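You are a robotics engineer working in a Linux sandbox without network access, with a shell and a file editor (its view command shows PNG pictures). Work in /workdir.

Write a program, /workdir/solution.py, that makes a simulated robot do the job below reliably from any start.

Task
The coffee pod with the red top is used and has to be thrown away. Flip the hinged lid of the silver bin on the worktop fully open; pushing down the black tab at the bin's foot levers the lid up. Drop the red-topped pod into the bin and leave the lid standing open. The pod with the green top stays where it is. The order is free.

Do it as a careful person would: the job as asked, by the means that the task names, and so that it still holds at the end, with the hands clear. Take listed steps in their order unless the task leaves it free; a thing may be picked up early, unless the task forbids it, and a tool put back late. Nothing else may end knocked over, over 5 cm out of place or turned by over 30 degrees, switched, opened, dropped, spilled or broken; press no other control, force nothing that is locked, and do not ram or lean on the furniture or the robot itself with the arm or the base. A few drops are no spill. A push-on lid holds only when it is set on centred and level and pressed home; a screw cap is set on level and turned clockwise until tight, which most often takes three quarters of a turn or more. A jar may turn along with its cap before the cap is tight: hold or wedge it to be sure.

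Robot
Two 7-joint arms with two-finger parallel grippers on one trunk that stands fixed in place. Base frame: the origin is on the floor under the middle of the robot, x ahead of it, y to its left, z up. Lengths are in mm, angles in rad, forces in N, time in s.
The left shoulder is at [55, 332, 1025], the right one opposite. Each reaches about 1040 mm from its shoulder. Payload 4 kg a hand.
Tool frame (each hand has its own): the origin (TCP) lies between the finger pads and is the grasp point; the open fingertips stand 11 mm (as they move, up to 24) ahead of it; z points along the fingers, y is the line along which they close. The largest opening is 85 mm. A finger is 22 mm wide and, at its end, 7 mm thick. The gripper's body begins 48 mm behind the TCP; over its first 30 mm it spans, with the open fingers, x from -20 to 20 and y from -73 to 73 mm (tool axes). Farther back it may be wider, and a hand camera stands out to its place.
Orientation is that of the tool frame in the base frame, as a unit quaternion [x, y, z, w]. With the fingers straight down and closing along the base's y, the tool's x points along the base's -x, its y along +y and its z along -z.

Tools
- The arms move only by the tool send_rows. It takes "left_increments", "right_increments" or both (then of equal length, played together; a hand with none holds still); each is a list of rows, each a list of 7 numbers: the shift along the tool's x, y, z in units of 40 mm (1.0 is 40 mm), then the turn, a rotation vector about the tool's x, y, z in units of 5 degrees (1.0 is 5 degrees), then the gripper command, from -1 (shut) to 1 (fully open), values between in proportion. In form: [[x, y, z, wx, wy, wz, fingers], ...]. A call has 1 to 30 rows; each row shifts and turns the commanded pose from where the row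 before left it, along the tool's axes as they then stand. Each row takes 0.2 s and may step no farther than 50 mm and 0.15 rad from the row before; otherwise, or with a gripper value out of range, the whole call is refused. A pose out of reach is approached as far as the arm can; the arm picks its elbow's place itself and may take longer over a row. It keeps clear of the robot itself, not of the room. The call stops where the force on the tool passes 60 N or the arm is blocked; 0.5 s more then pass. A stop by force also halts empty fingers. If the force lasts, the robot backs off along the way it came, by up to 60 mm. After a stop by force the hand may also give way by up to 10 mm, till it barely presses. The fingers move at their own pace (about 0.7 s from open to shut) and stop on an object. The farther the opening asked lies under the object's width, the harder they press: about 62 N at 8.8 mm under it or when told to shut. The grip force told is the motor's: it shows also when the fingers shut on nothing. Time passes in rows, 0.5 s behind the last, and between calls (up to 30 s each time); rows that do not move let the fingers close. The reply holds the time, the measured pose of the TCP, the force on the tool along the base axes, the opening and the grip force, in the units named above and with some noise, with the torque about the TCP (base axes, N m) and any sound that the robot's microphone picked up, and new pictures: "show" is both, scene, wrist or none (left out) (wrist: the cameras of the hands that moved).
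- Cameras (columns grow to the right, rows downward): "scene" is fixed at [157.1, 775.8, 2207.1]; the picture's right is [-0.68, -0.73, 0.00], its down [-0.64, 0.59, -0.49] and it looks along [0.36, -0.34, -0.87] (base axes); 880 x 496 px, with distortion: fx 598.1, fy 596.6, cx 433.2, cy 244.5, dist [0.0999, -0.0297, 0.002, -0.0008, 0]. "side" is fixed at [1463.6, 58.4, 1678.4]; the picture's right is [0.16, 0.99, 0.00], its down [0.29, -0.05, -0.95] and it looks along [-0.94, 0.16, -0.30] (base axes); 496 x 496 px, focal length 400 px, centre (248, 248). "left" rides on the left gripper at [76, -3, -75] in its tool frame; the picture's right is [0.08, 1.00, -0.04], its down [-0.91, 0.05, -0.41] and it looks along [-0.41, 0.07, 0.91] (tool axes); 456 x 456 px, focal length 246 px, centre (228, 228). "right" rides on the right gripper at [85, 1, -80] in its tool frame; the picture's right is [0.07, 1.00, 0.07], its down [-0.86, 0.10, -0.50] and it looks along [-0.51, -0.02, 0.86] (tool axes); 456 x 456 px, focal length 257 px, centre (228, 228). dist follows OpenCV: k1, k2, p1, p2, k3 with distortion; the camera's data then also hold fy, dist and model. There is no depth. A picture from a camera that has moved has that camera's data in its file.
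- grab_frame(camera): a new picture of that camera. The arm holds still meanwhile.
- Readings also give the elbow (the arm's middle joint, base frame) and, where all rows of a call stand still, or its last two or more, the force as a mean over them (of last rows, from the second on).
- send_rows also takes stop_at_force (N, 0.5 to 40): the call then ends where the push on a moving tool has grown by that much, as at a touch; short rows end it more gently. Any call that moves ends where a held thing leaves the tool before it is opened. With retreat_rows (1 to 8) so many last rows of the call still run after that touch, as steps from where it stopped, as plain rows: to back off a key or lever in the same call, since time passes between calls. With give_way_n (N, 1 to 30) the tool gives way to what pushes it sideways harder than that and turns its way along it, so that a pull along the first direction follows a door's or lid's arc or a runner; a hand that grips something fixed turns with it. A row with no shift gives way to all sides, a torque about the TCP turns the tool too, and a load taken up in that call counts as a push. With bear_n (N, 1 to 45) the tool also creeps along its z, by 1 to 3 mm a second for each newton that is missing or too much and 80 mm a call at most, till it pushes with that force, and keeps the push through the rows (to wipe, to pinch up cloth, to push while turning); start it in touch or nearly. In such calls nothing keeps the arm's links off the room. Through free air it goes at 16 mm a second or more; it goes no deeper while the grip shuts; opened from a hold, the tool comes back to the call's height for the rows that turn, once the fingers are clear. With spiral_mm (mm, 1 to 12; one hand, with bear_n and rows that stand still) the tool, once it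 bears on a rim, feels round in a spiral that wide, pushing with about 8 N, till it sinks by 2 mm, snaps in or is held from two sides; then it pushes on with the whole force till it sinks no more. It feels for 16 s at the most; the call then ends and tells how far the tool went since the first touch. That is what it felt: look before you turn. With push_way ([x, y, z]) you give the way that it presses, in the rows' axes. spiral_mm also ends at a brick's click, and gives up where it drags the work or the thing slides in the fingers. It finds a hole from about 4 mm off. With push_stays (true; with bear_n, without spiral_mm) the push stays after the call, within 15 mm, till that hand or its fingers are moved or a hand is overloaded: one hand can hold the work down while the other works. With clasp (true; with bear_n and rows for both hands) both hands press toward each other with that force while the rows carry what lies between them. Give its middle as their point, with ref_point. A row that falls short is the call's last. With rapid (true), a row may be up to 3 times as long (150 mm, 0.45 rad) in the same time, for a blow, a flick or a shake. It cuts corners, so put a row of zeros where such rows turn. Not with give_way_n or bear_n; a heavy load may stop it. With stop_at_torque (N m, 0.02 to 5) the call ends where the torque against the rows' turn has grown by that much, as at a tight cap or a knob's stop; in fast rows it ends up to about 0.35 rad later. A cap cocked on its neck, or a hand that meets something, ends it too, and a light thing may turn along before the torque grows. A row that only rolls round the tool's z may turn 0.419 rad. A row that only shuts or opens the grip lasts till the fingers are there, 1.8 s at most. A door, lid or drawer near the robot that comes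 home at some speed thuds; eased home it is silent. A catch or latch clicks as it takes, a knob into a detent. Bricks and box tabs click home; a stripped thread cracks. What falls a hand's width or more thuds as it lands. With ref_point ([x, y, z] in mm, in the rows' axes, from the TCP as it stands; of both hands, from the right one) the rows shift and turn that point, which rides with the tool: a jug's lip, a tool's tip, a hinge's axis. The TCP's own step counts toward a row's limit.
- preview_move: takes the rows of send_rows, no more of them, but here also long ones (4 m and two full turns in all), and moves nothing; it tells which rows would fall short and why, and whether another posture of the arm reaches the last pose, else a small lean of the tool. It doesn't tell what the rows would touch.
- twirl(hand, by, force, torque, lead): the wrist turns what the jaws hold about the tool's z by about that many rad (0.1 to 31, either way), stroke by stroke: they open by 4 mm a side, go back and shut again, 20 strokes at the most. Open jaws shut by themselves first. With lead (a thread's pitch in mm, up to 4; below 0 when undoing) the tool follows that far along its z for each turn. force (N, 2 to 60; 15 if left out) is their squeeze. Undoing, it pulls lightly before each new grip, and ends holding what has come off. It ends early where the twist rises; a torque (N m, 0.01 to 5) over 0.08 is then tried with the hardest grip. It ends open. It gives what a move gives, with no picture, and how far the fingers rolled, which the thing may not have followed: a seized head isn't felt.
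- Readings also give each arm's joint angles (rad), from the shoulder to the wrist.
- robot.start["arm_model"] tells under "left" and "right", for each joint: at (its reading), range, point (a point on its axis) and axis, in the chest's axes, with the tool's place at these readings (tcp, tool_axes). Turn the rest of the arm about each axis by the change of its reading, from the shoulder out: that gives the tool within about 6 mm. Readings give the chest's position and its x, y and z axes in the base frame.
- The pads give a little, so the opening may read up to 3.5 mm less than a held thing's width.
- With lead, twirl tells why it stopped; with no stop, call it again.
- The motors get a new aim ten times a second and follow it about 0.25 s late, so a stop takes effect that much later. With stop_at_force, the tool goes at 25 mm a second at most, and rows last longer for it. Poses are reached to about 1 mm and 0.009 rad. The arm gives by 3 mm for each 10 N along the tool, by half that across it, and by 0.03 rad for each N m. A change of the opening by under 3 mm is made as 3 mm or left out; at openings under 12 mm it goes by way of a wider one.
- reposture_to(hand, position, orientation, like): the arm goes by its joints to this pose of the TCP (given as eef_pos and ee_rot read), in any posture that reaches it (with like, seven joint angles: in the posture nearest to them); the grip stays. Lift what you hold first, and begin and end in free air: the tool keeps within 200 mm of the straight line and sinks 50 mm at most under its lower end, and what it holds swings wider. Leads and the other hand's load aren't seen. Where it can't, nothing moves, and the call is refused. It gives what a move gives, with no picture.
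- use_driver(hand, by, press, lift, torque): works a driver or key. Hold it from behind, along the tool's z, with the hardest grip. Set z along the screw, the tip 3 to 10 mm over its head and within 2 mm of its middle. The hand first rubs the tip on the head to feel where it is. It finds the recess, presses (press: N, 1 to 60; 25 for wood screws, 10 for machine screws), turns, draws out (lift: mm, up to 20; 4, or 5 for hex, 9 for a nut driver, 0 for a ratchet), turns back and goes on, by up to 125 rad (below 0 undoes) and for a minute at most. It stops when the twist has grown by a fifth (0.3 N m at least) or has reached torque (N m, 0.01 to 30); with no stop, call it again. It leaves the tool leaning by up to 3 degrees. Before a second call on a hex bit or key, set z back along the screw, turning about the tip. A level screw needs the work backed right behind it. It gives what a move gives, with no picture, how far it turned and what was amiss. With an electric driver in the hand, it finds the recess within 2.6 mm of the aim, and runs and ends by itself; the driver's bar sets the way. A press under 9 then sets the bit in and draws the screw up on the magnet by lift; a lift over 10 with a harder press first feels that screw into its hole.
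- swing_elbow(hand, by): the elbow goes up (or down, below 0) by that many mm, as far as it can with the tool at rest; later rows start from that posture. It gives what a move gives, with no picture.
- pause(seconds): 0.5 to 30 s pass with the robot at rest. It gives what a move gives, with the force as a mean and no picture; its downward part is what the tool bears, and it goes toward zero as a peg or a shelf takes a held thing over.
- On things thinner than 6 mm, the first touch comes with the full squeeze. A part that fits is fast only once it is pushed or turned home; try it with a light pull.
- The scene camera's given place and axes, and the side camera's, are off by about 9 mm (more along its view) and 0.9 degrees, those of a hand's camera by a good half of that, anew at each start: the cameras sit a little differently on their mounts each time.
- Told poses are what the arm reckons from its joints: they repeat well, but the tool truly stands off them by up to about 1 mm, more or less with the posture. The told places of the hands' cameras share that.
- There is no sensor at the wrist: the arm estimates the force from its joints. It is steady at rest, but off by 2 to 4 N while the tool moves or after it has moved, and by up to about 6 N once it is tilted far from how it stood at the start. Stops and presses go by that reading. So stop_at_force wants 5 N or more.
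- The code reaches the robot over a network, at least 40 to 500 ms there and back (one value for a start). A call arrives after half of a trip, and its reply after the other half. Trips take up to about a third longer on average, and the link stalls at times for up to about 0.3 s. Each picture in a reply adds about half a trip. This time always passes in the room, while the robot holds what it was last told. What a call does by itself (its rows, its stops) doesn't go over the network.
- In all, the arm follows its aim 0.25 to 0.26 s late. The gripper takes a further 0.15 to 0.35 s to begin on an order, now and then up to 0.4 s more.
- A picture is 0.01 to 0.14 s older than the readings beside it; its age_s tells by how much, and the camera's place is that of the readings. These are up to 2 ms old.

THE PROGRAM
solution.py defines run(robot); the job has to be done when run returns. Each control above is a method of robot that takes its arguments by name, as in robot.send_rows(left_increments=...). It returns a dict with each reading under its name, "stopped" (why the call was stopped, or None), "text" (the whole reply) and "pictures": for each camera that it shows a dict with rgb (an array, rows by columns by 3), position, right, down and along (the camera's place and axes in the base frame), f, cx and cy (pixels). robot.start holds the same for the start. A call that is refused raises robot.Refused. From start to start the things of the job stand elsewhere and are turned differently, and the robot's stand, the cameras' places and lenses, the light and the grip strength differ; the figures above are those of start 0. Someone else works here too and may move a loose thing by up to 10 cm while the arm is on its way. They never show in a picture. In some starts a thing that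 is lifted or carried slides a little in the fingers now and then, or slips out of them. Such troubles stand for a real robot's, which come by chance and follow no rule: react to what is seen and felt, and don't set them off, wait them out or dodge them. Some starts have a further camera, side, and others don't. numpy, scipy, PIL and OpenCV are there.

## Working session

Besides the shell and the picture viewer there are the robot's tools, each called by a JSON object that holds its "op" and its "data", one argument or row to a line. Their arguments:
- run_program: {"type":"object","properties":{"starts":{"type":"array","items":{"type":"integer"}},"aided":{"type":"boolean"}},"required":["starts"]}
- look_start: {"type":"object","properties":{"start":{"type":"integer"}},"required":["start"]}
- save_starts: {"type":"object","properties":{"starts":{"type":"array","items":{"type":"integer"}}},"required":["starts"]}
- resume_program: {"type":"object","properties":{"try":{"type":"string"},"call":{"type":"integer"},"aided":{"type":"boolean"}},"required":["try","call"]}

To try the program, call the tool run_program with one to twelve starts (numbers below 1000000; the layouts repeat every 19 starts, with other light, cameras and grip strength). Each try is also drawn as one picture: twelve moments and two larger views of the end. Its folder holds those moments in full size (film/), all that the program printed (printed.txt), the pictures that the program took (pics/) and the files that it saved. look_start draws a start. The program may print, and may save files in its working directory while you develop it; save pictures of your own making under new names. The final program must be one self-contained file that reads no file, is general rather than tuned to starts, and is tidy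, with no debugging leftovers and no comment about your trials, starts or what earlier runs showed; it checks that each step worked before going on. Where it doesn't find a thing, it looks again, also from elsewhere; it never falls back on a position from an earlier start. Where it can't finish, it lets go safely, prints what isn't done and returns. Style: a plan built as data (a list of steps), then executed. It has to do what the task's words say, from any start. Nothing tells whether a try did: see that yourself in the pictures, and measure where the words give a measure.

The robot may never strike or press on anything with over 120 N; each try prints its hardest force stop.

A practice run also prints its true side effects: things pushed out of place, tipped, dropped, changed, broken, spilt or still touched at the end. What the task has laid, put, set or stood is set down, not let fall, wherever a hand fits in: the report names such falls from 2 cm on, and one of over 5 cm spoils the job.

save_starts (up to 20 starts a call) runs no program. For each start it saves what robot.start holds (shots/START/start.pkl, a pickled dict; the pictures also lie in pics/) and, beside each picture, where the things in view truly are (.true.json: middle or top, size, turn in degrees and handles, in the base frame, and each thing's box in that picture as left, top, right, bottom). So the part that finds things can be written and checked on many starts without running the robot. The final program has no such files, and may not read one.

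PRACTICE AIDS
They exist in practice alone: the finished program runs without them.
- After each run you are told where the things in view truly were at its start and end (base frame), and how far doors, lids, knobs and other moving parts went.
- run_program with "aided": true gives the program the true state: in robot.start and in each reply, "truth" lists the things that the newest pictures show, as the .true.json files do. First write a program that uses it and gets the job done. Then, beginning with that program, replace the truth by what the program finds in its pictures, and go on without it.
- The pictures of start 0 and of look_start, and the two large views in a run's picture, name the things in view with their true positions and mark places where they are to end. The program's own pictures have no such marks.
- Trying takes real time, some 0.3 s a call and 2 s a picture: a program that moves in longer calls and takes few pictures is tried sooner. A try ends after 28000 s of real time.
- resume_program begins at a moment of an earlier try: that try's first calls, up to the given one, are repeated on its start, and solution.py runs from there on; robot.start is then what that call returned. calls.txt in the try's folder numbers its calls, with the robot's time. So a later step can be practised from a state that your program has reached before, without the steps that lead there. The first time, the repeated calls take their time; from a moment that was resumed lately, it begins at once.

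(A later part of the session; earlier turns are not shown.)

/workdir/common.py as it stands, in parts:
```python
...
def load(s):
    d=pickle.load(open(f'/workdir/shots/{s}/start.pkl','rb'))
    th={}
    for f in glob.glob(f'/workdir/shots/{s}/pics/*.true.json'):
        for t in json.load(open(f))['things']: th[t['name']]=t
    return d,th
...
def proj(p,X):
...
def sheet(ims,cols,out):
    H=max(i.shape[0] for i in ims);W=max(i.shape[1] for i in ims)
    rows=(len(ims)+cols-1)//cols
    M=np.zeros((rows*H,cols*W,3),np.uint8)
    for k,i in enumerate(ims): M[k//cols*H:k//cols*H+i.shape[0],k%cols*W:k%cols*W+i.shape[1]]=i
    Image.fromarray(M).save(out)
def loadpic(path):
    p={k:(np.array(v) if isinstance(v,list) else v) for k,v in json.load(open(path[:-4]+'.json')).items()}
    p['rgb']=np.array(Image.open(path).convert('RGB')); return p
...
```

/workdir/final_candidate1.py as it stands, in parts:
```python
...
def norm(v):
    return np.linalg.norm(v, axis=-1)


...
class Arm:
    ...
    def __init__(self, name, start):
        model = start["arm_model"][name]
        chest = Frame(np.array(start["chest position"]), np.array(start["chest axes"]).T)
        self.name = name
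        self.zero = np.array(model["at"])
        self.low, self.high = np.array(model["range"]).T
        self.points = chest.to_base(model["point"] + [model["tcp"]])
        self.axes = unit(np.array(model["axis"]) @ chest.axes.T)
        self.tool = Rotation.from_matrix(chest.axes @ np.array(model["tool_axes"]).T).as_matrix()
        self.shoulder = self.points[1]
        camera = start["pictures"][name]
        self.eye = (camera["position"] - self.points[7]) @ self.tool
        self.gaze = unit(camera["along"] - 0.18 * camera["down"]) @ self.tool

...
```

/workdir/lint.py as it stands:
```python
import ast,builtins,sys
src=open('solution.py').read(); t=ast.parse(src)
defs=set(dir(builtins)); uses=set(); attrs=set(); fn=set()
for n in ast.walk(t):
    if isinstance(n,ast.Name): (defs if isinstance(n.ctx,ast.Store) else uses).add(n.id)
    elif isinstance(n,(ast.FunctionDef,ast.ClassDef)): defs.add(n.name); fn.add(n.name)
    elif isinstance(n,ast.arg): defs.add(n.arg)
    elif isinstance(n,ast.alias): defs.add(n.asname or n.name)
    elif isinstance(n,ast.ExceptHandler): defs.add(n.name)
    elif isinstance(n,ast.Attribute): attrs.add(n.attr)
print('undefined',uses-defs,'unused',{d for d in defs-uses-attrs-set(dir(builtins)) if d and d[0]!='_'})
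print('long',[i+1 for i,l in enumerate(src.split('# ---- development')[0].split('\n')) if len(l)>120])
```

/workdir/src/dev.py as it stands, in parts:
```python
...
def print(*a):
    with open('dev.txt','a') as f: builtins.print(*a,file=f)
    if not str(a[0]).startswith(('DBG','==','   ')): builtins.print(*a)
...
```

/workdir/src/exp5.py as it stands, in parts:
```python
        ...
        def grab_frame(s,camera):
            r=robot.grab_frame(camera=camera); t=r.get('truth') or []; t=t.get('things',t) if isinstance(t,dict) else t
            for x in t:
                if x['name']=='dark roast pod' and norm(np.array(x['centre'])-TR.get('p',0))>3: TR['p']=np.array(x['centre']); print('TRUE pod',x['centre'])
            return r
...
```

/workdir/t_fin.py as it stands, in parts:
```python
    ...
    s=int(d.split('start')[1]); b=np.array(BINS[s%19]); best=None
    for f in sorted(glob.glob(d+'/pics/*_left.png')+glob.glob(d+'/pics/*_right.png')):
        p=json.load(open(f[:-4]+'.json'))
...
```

View /workdir/v/a.png

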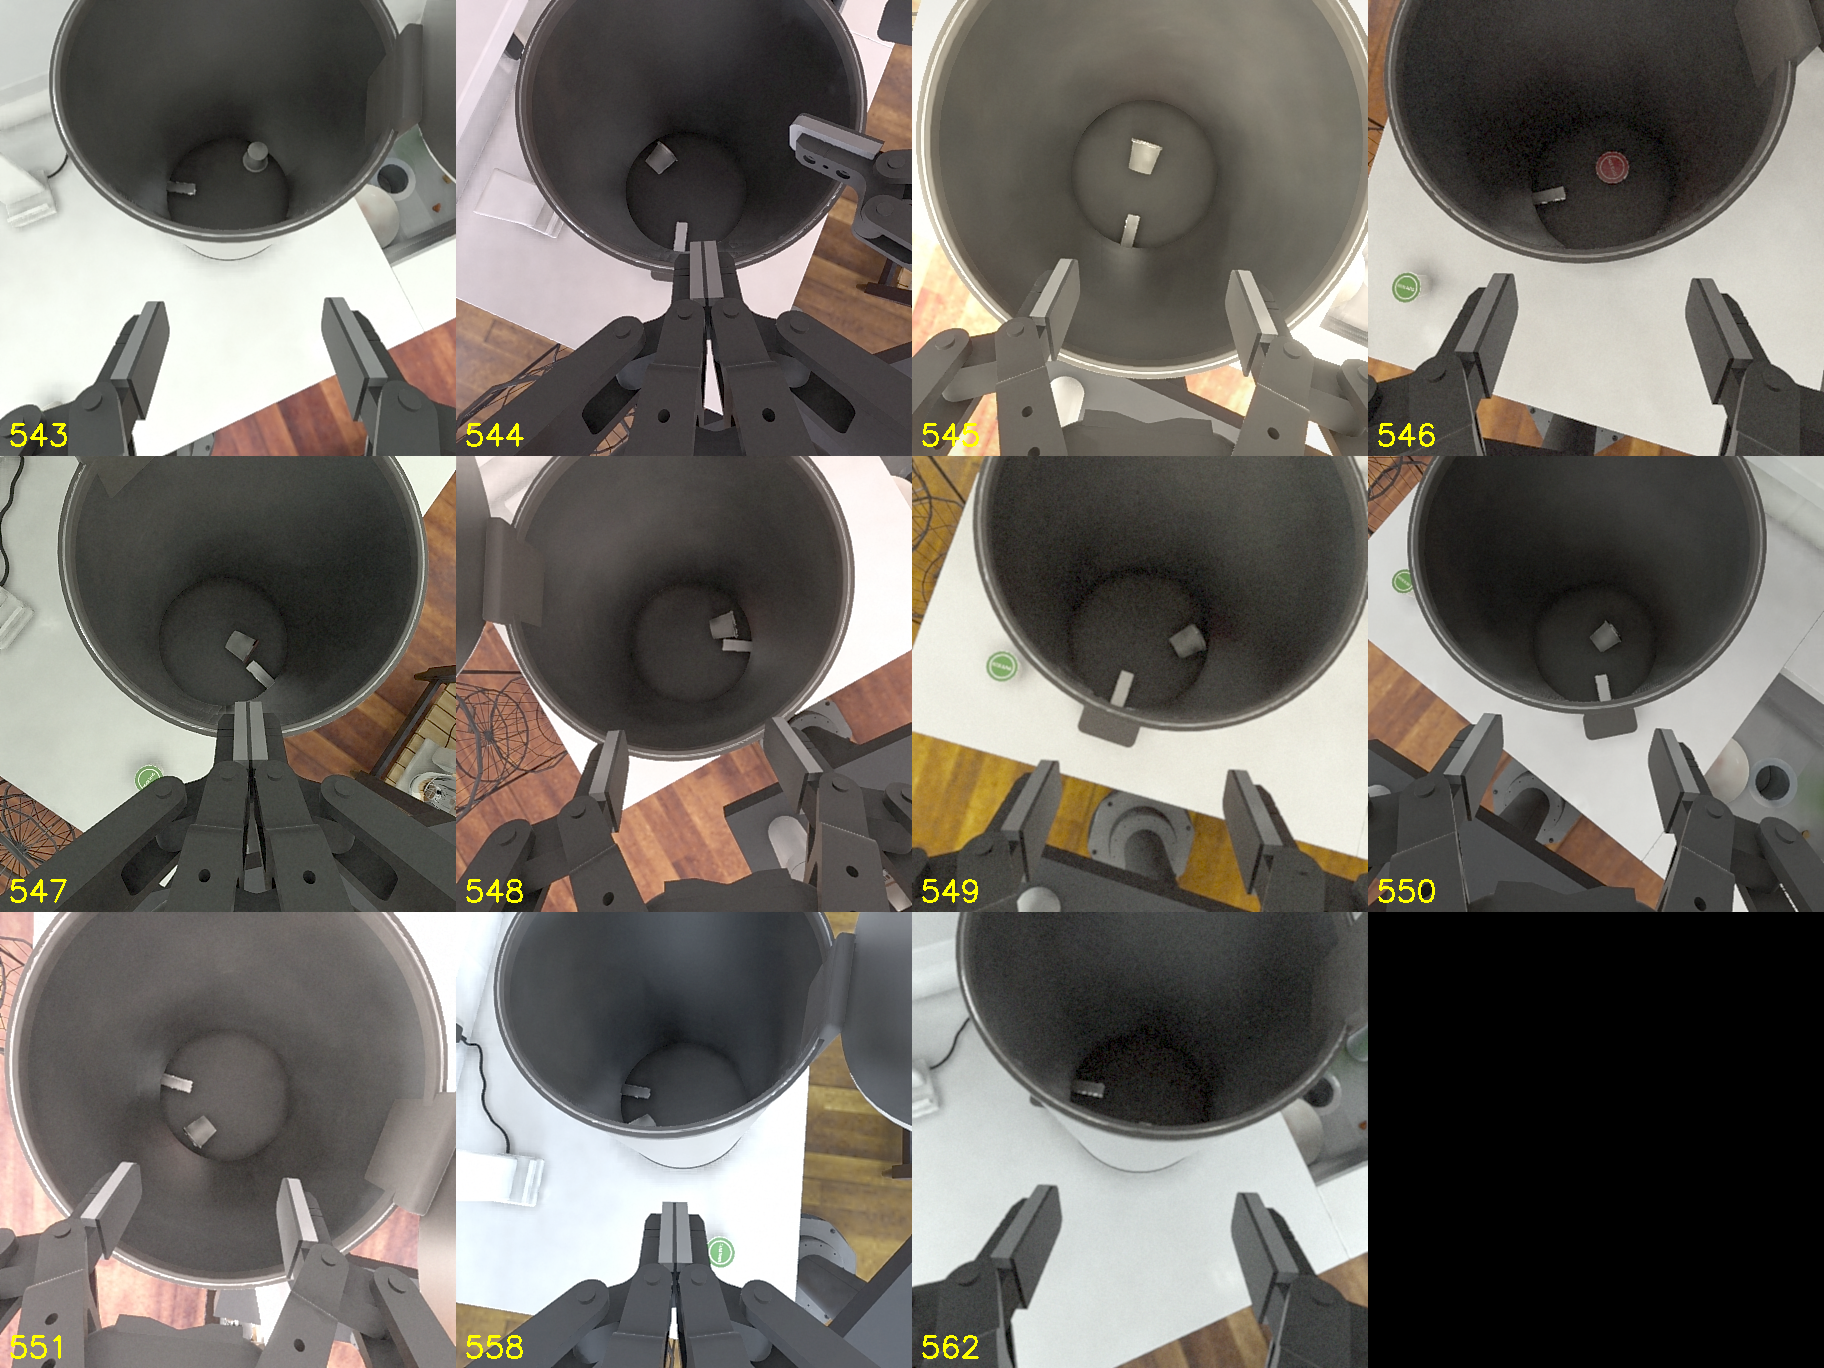

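View /workdir/runs/037_start551/film.png

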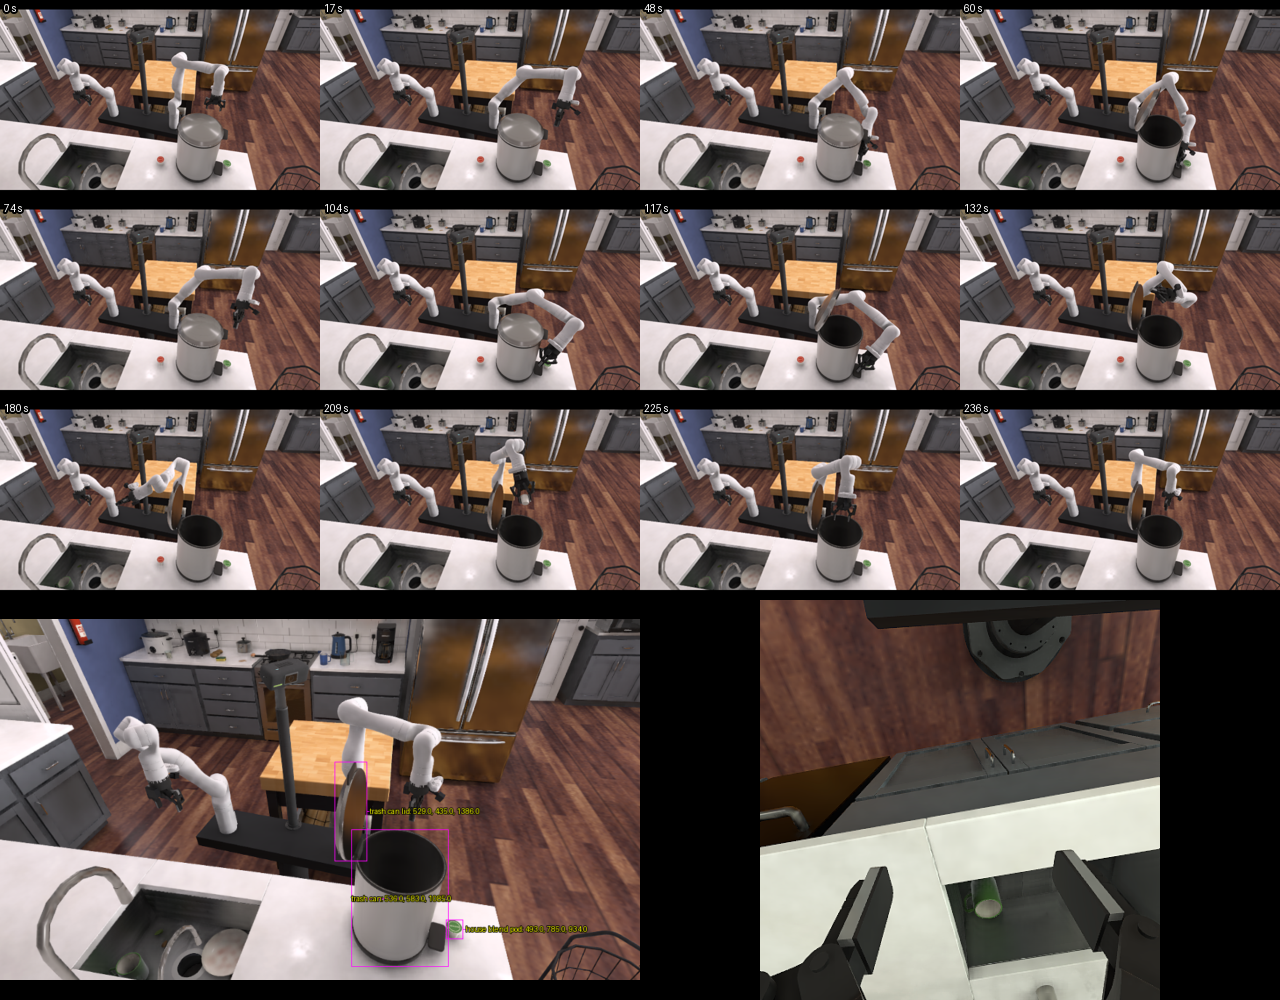

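```bash
cd /workdir && md5sum solution.py final_candidate1.py && tail -n 26 runs/037_start562/calls.txt | tr '\n' ';'; echo; python - <<'E'
from common import *
ims=[]
for d,b in (('runs/037_start562',(801,-587,950)),('runs/037_start558',(750,15,945)),('runs/036_start542',(708,118,950))):
    fs=[]
    for f in sorted(glob.glob(d+'/pics/*_left.png')+glob.glob(d+'/pics/*_right.png')):
        p=json.load(open(f[:-4]+'.json'))
        if np.linalg.norm(np.array(p['position'][:2])-b[:2])<200 and p['along'][2]<-0.75 and p['position'][2]>1280: fs.append(f)
    fs=(fs[-3:]*3)[:3]
    for f in fs:
        p=loadpic(f); u,v=proj(p,np.array([b],float))[0].astype(int); print(f,p['position'].round())
        im=(255*(p['rgb']/255)**0.55).astype(np.uint8)
        im=cv2.resize(im[max(v-85,0):v+85,max(u-85,0):u+85],(425,425),interpolation=cv2.INTER_CUBIC)
        cv2.putText(im,d[-3:]+' '+f.split('/')[-1][:3],(8,25),0,0.8,(255,255,0),2); ims.append(im)
sheet(ims,3,'v/b.png')
E
```

```text
0bb56d20ed9848cbab57570fcc9f28ba  solution.py
0bb56d20ed9848cbab57570fcc9f28ba  final_candidate1.py
58 130.8 s grab_frame;59 131.0 s grab_frame;60 133.8 s send_rows;61 135.3 s send_rows;62 137.1 s send_rows;63 139.7 s reposture_to;64 140.6 s reposture_to;65 141.5 s reposture_to;66 142.9 s reposture_to;67 143.0 s grab_frame;68 143.2 s grab_frame;69 143.4 s grab_frame;70 146.1 s reposture_to;71 146.2 s grab_frame;72 146.4 s grab_frame;73 146.7 s grab_frame;74 147.2 s grab_frame;75 147.5 s grab_frame;76 147.7 s grab_frame;77 147.9 s grab_frame;78 151.7 s reposture_to;79 153.9 s reposture_to;80 154.0 s grab_frame;81 154.2 s grab_frame;82 154.4 s grab_frame;83 154.7 s grab_frame;
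runs/037_start562/pics/081_right.png [ 668. -518. 1410.]
runs/037_start562/pics/085_right.png [ 666. -526. 1414.]
runs/037_start562/pics/089_right.png [ 666. -526. 1414.]
runs/037_start558/pics/100_left.png [ 623.  107. 1418.]
runs/037_start558/pics/104_left.png [ 626.  103. 1421.]
runs/037_start558/pics/107_left.png [ 626.  103. 1421.]
runs/036_start542/pics/090_right.png [ 604.   20. 1417.]
runs/036_start542/pics/094_right.png [ 607.   24. 1418.]
runs/036_start542/pics/098_right.png [ 607.   24. 1418.]
```

View /workdir/v/b.png

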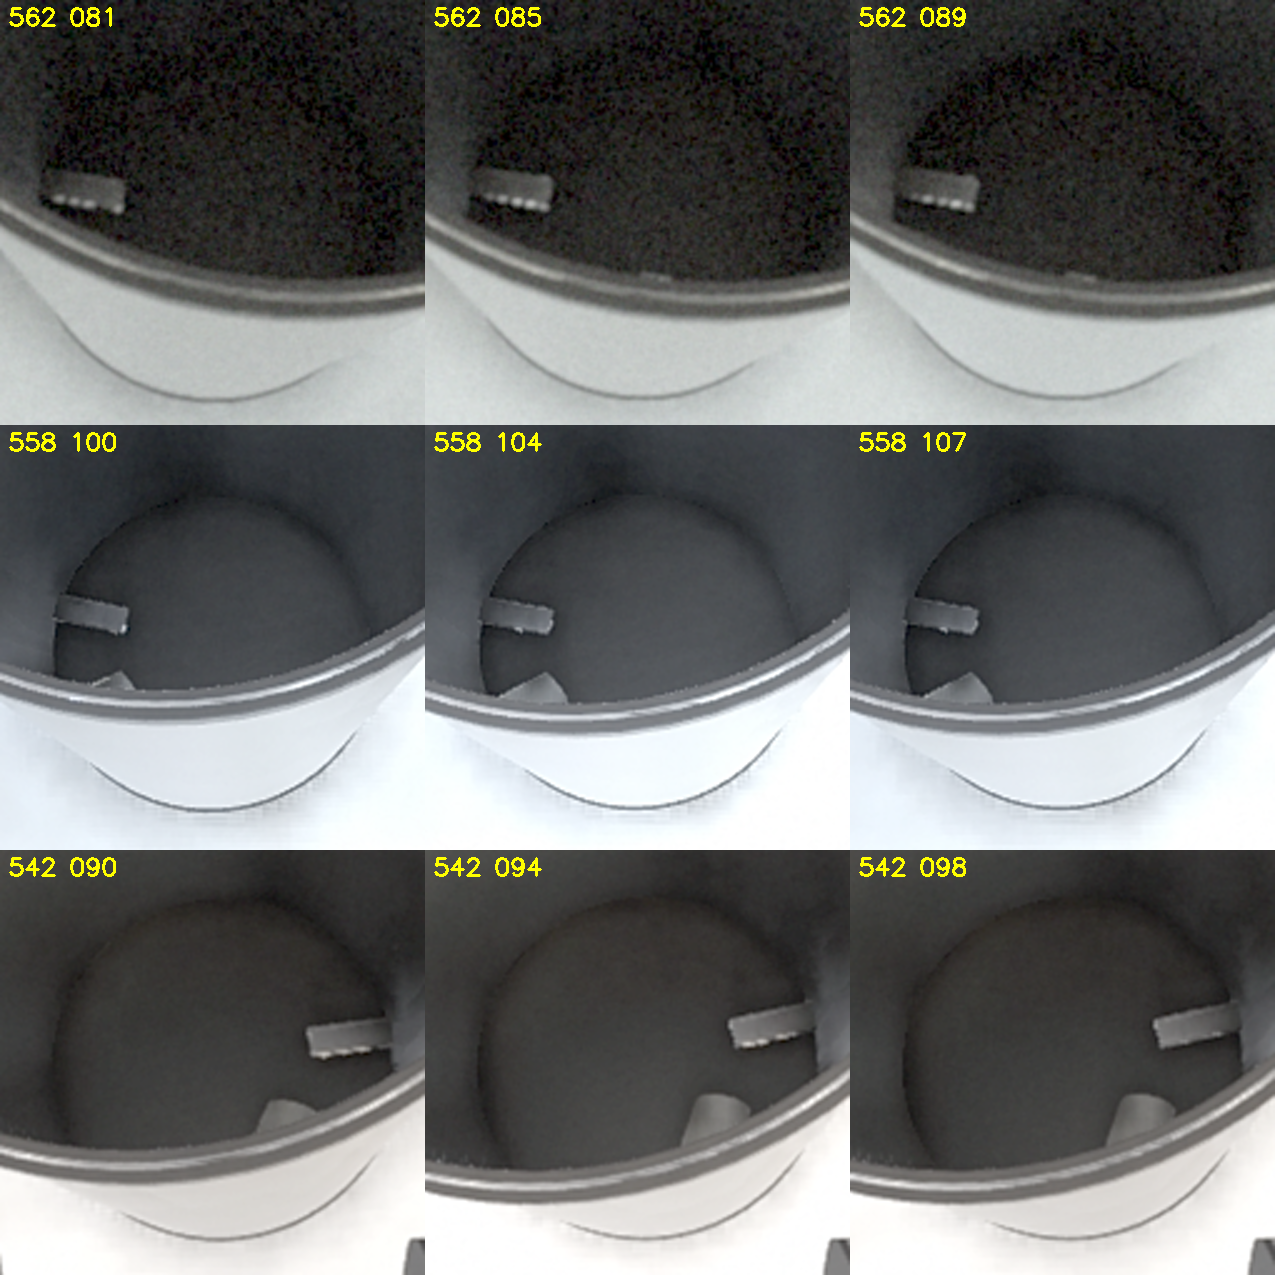

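```bash
cd /workdir && cat > solution.py <<'E'
import numpy as np
from scipy.spatial.transform import Rotation
def run(robot):
    R=Rotation.from_quat(robot.start["right_ee_rot"]).as_matrix()
    d=np.array([0.91,-0.41,0.1])*10@R/40
    for k in range(2):
        robot.send_rows(right_increments=[[*map(float,d),0,0,0,0.6]]*3)
        r=robot.grab_frame(camera="right")
        print(r["pictures"]["right"]["position"],[(t['name'],t['centre']) for t in (r.get("truth") or []) if 'dark' in t['name']])
E
```

```text
(no output)
```

{"op": "resume_program", "data": {
  "try": "037_start562",
  "call": 70,
  "aided": true
}}

```text
start 562: the program ran to its end; ended at 149 s after 4 calls; force stops 0; side effects: none; picture: runs/038_start562/film.png
truly, at the start (base frame, mm): trash can lid middle [801.0, -586.0, 1276.0], turned to -0.0 degrees (shut 0.0, open 94.0); dark roast pod middle [518.0, -616.0, 934.0], turned 44.0 degrees; house blend pod middle [525.0, -175.0, 934.0], turned -85.0 degrees
truly, at the end (base frame, mm): trash can lid middle [737.0, -720.0, 1387.0], turned to 94.0 degrees (shut 0.0, open 94.0); dark roast pod middle [731.0, -581.0, 956.0], turned 141.0 degrees; trash can top [801.0, -587.0, 937.0], turned 154.0 degrees; trash can middle [801.0, -587.0, 1085.0], turned 154.0 degrees; trash can pedal middle [866.0, -452.0, 952.0], turned to -0.0 degrees (shut 0.0, open 6.0)
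truly, parts that move: trash can lid turns from 0 (shut) to 94 (open) degrees: -0 at the start, -0 to 94 on the way, 94 at the end; trash can pedal turns from 0 (shut) to 6 (open) degrees: -0 at the start, -0 to 6.5 on the way, -0 at the end; peninsula top drawer slides from 0 (shut) to 410 (open) mm: 0 at the start, 0 to 0 on the way, 0 at the end
[ 693.7 -538.8 1415.9] [('dark roast pod', [731.0, -581.0, 956.0])]
[ 721.2 -551.5 1418.5] [('dark roast pod', [731.0, -581.0, 956.0])]
```

```bash
cd /workdir && cp final_candidate1.py solution.py && md5sum solution.py && md5sum runs/03[367]_start*/solution.py | cut -d' ' -f1 | sort | uniq -c && python lint.py && python -c "import solution; print(solution.run, len(solution.PLAN))" && grep -H . runs/03[367]_start*/printed.txt
```

```text
0bb56d20ed9848cbab57570fcc9f28ba  solution.py
     33 0bb56d20ed9848cbab57570fcc9f28ba
undefined set() unused set()
long []
<function run at 0x7f39d542f2e0> 17
runs/033_start513/printed.txt:pick_up_pod: the pod is not in the fingers
runs/033_start516/printed.txt:pick_up_pod: the pod is not in the fingers
runs/033_start516/printed.txt:find_pod: no picture shows the red pod
runs/033_start516/printed.txt:find_pod: no picture shows the red pod
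runs/033_start516/printed.txt:Not done: the red pod is not in the bin.
runs/033_start517/printed.txt:pick_up_pod: the pod is not in the fingers
runs/033_start522/printed.txt:drop_pod: the pod is not in the fingers
runs/036_start539/printed.txt:share_out_work: no hand reaches the pedal
runs/037_start544/printed.txt:drop_pod: the pod is not in the fingers
runs/037_start551/printed.txt:catch_lid: the lid shut before the hand was under it
runs/037_start558/printed.txt:share_out_work: no hand reaches the pedal
```

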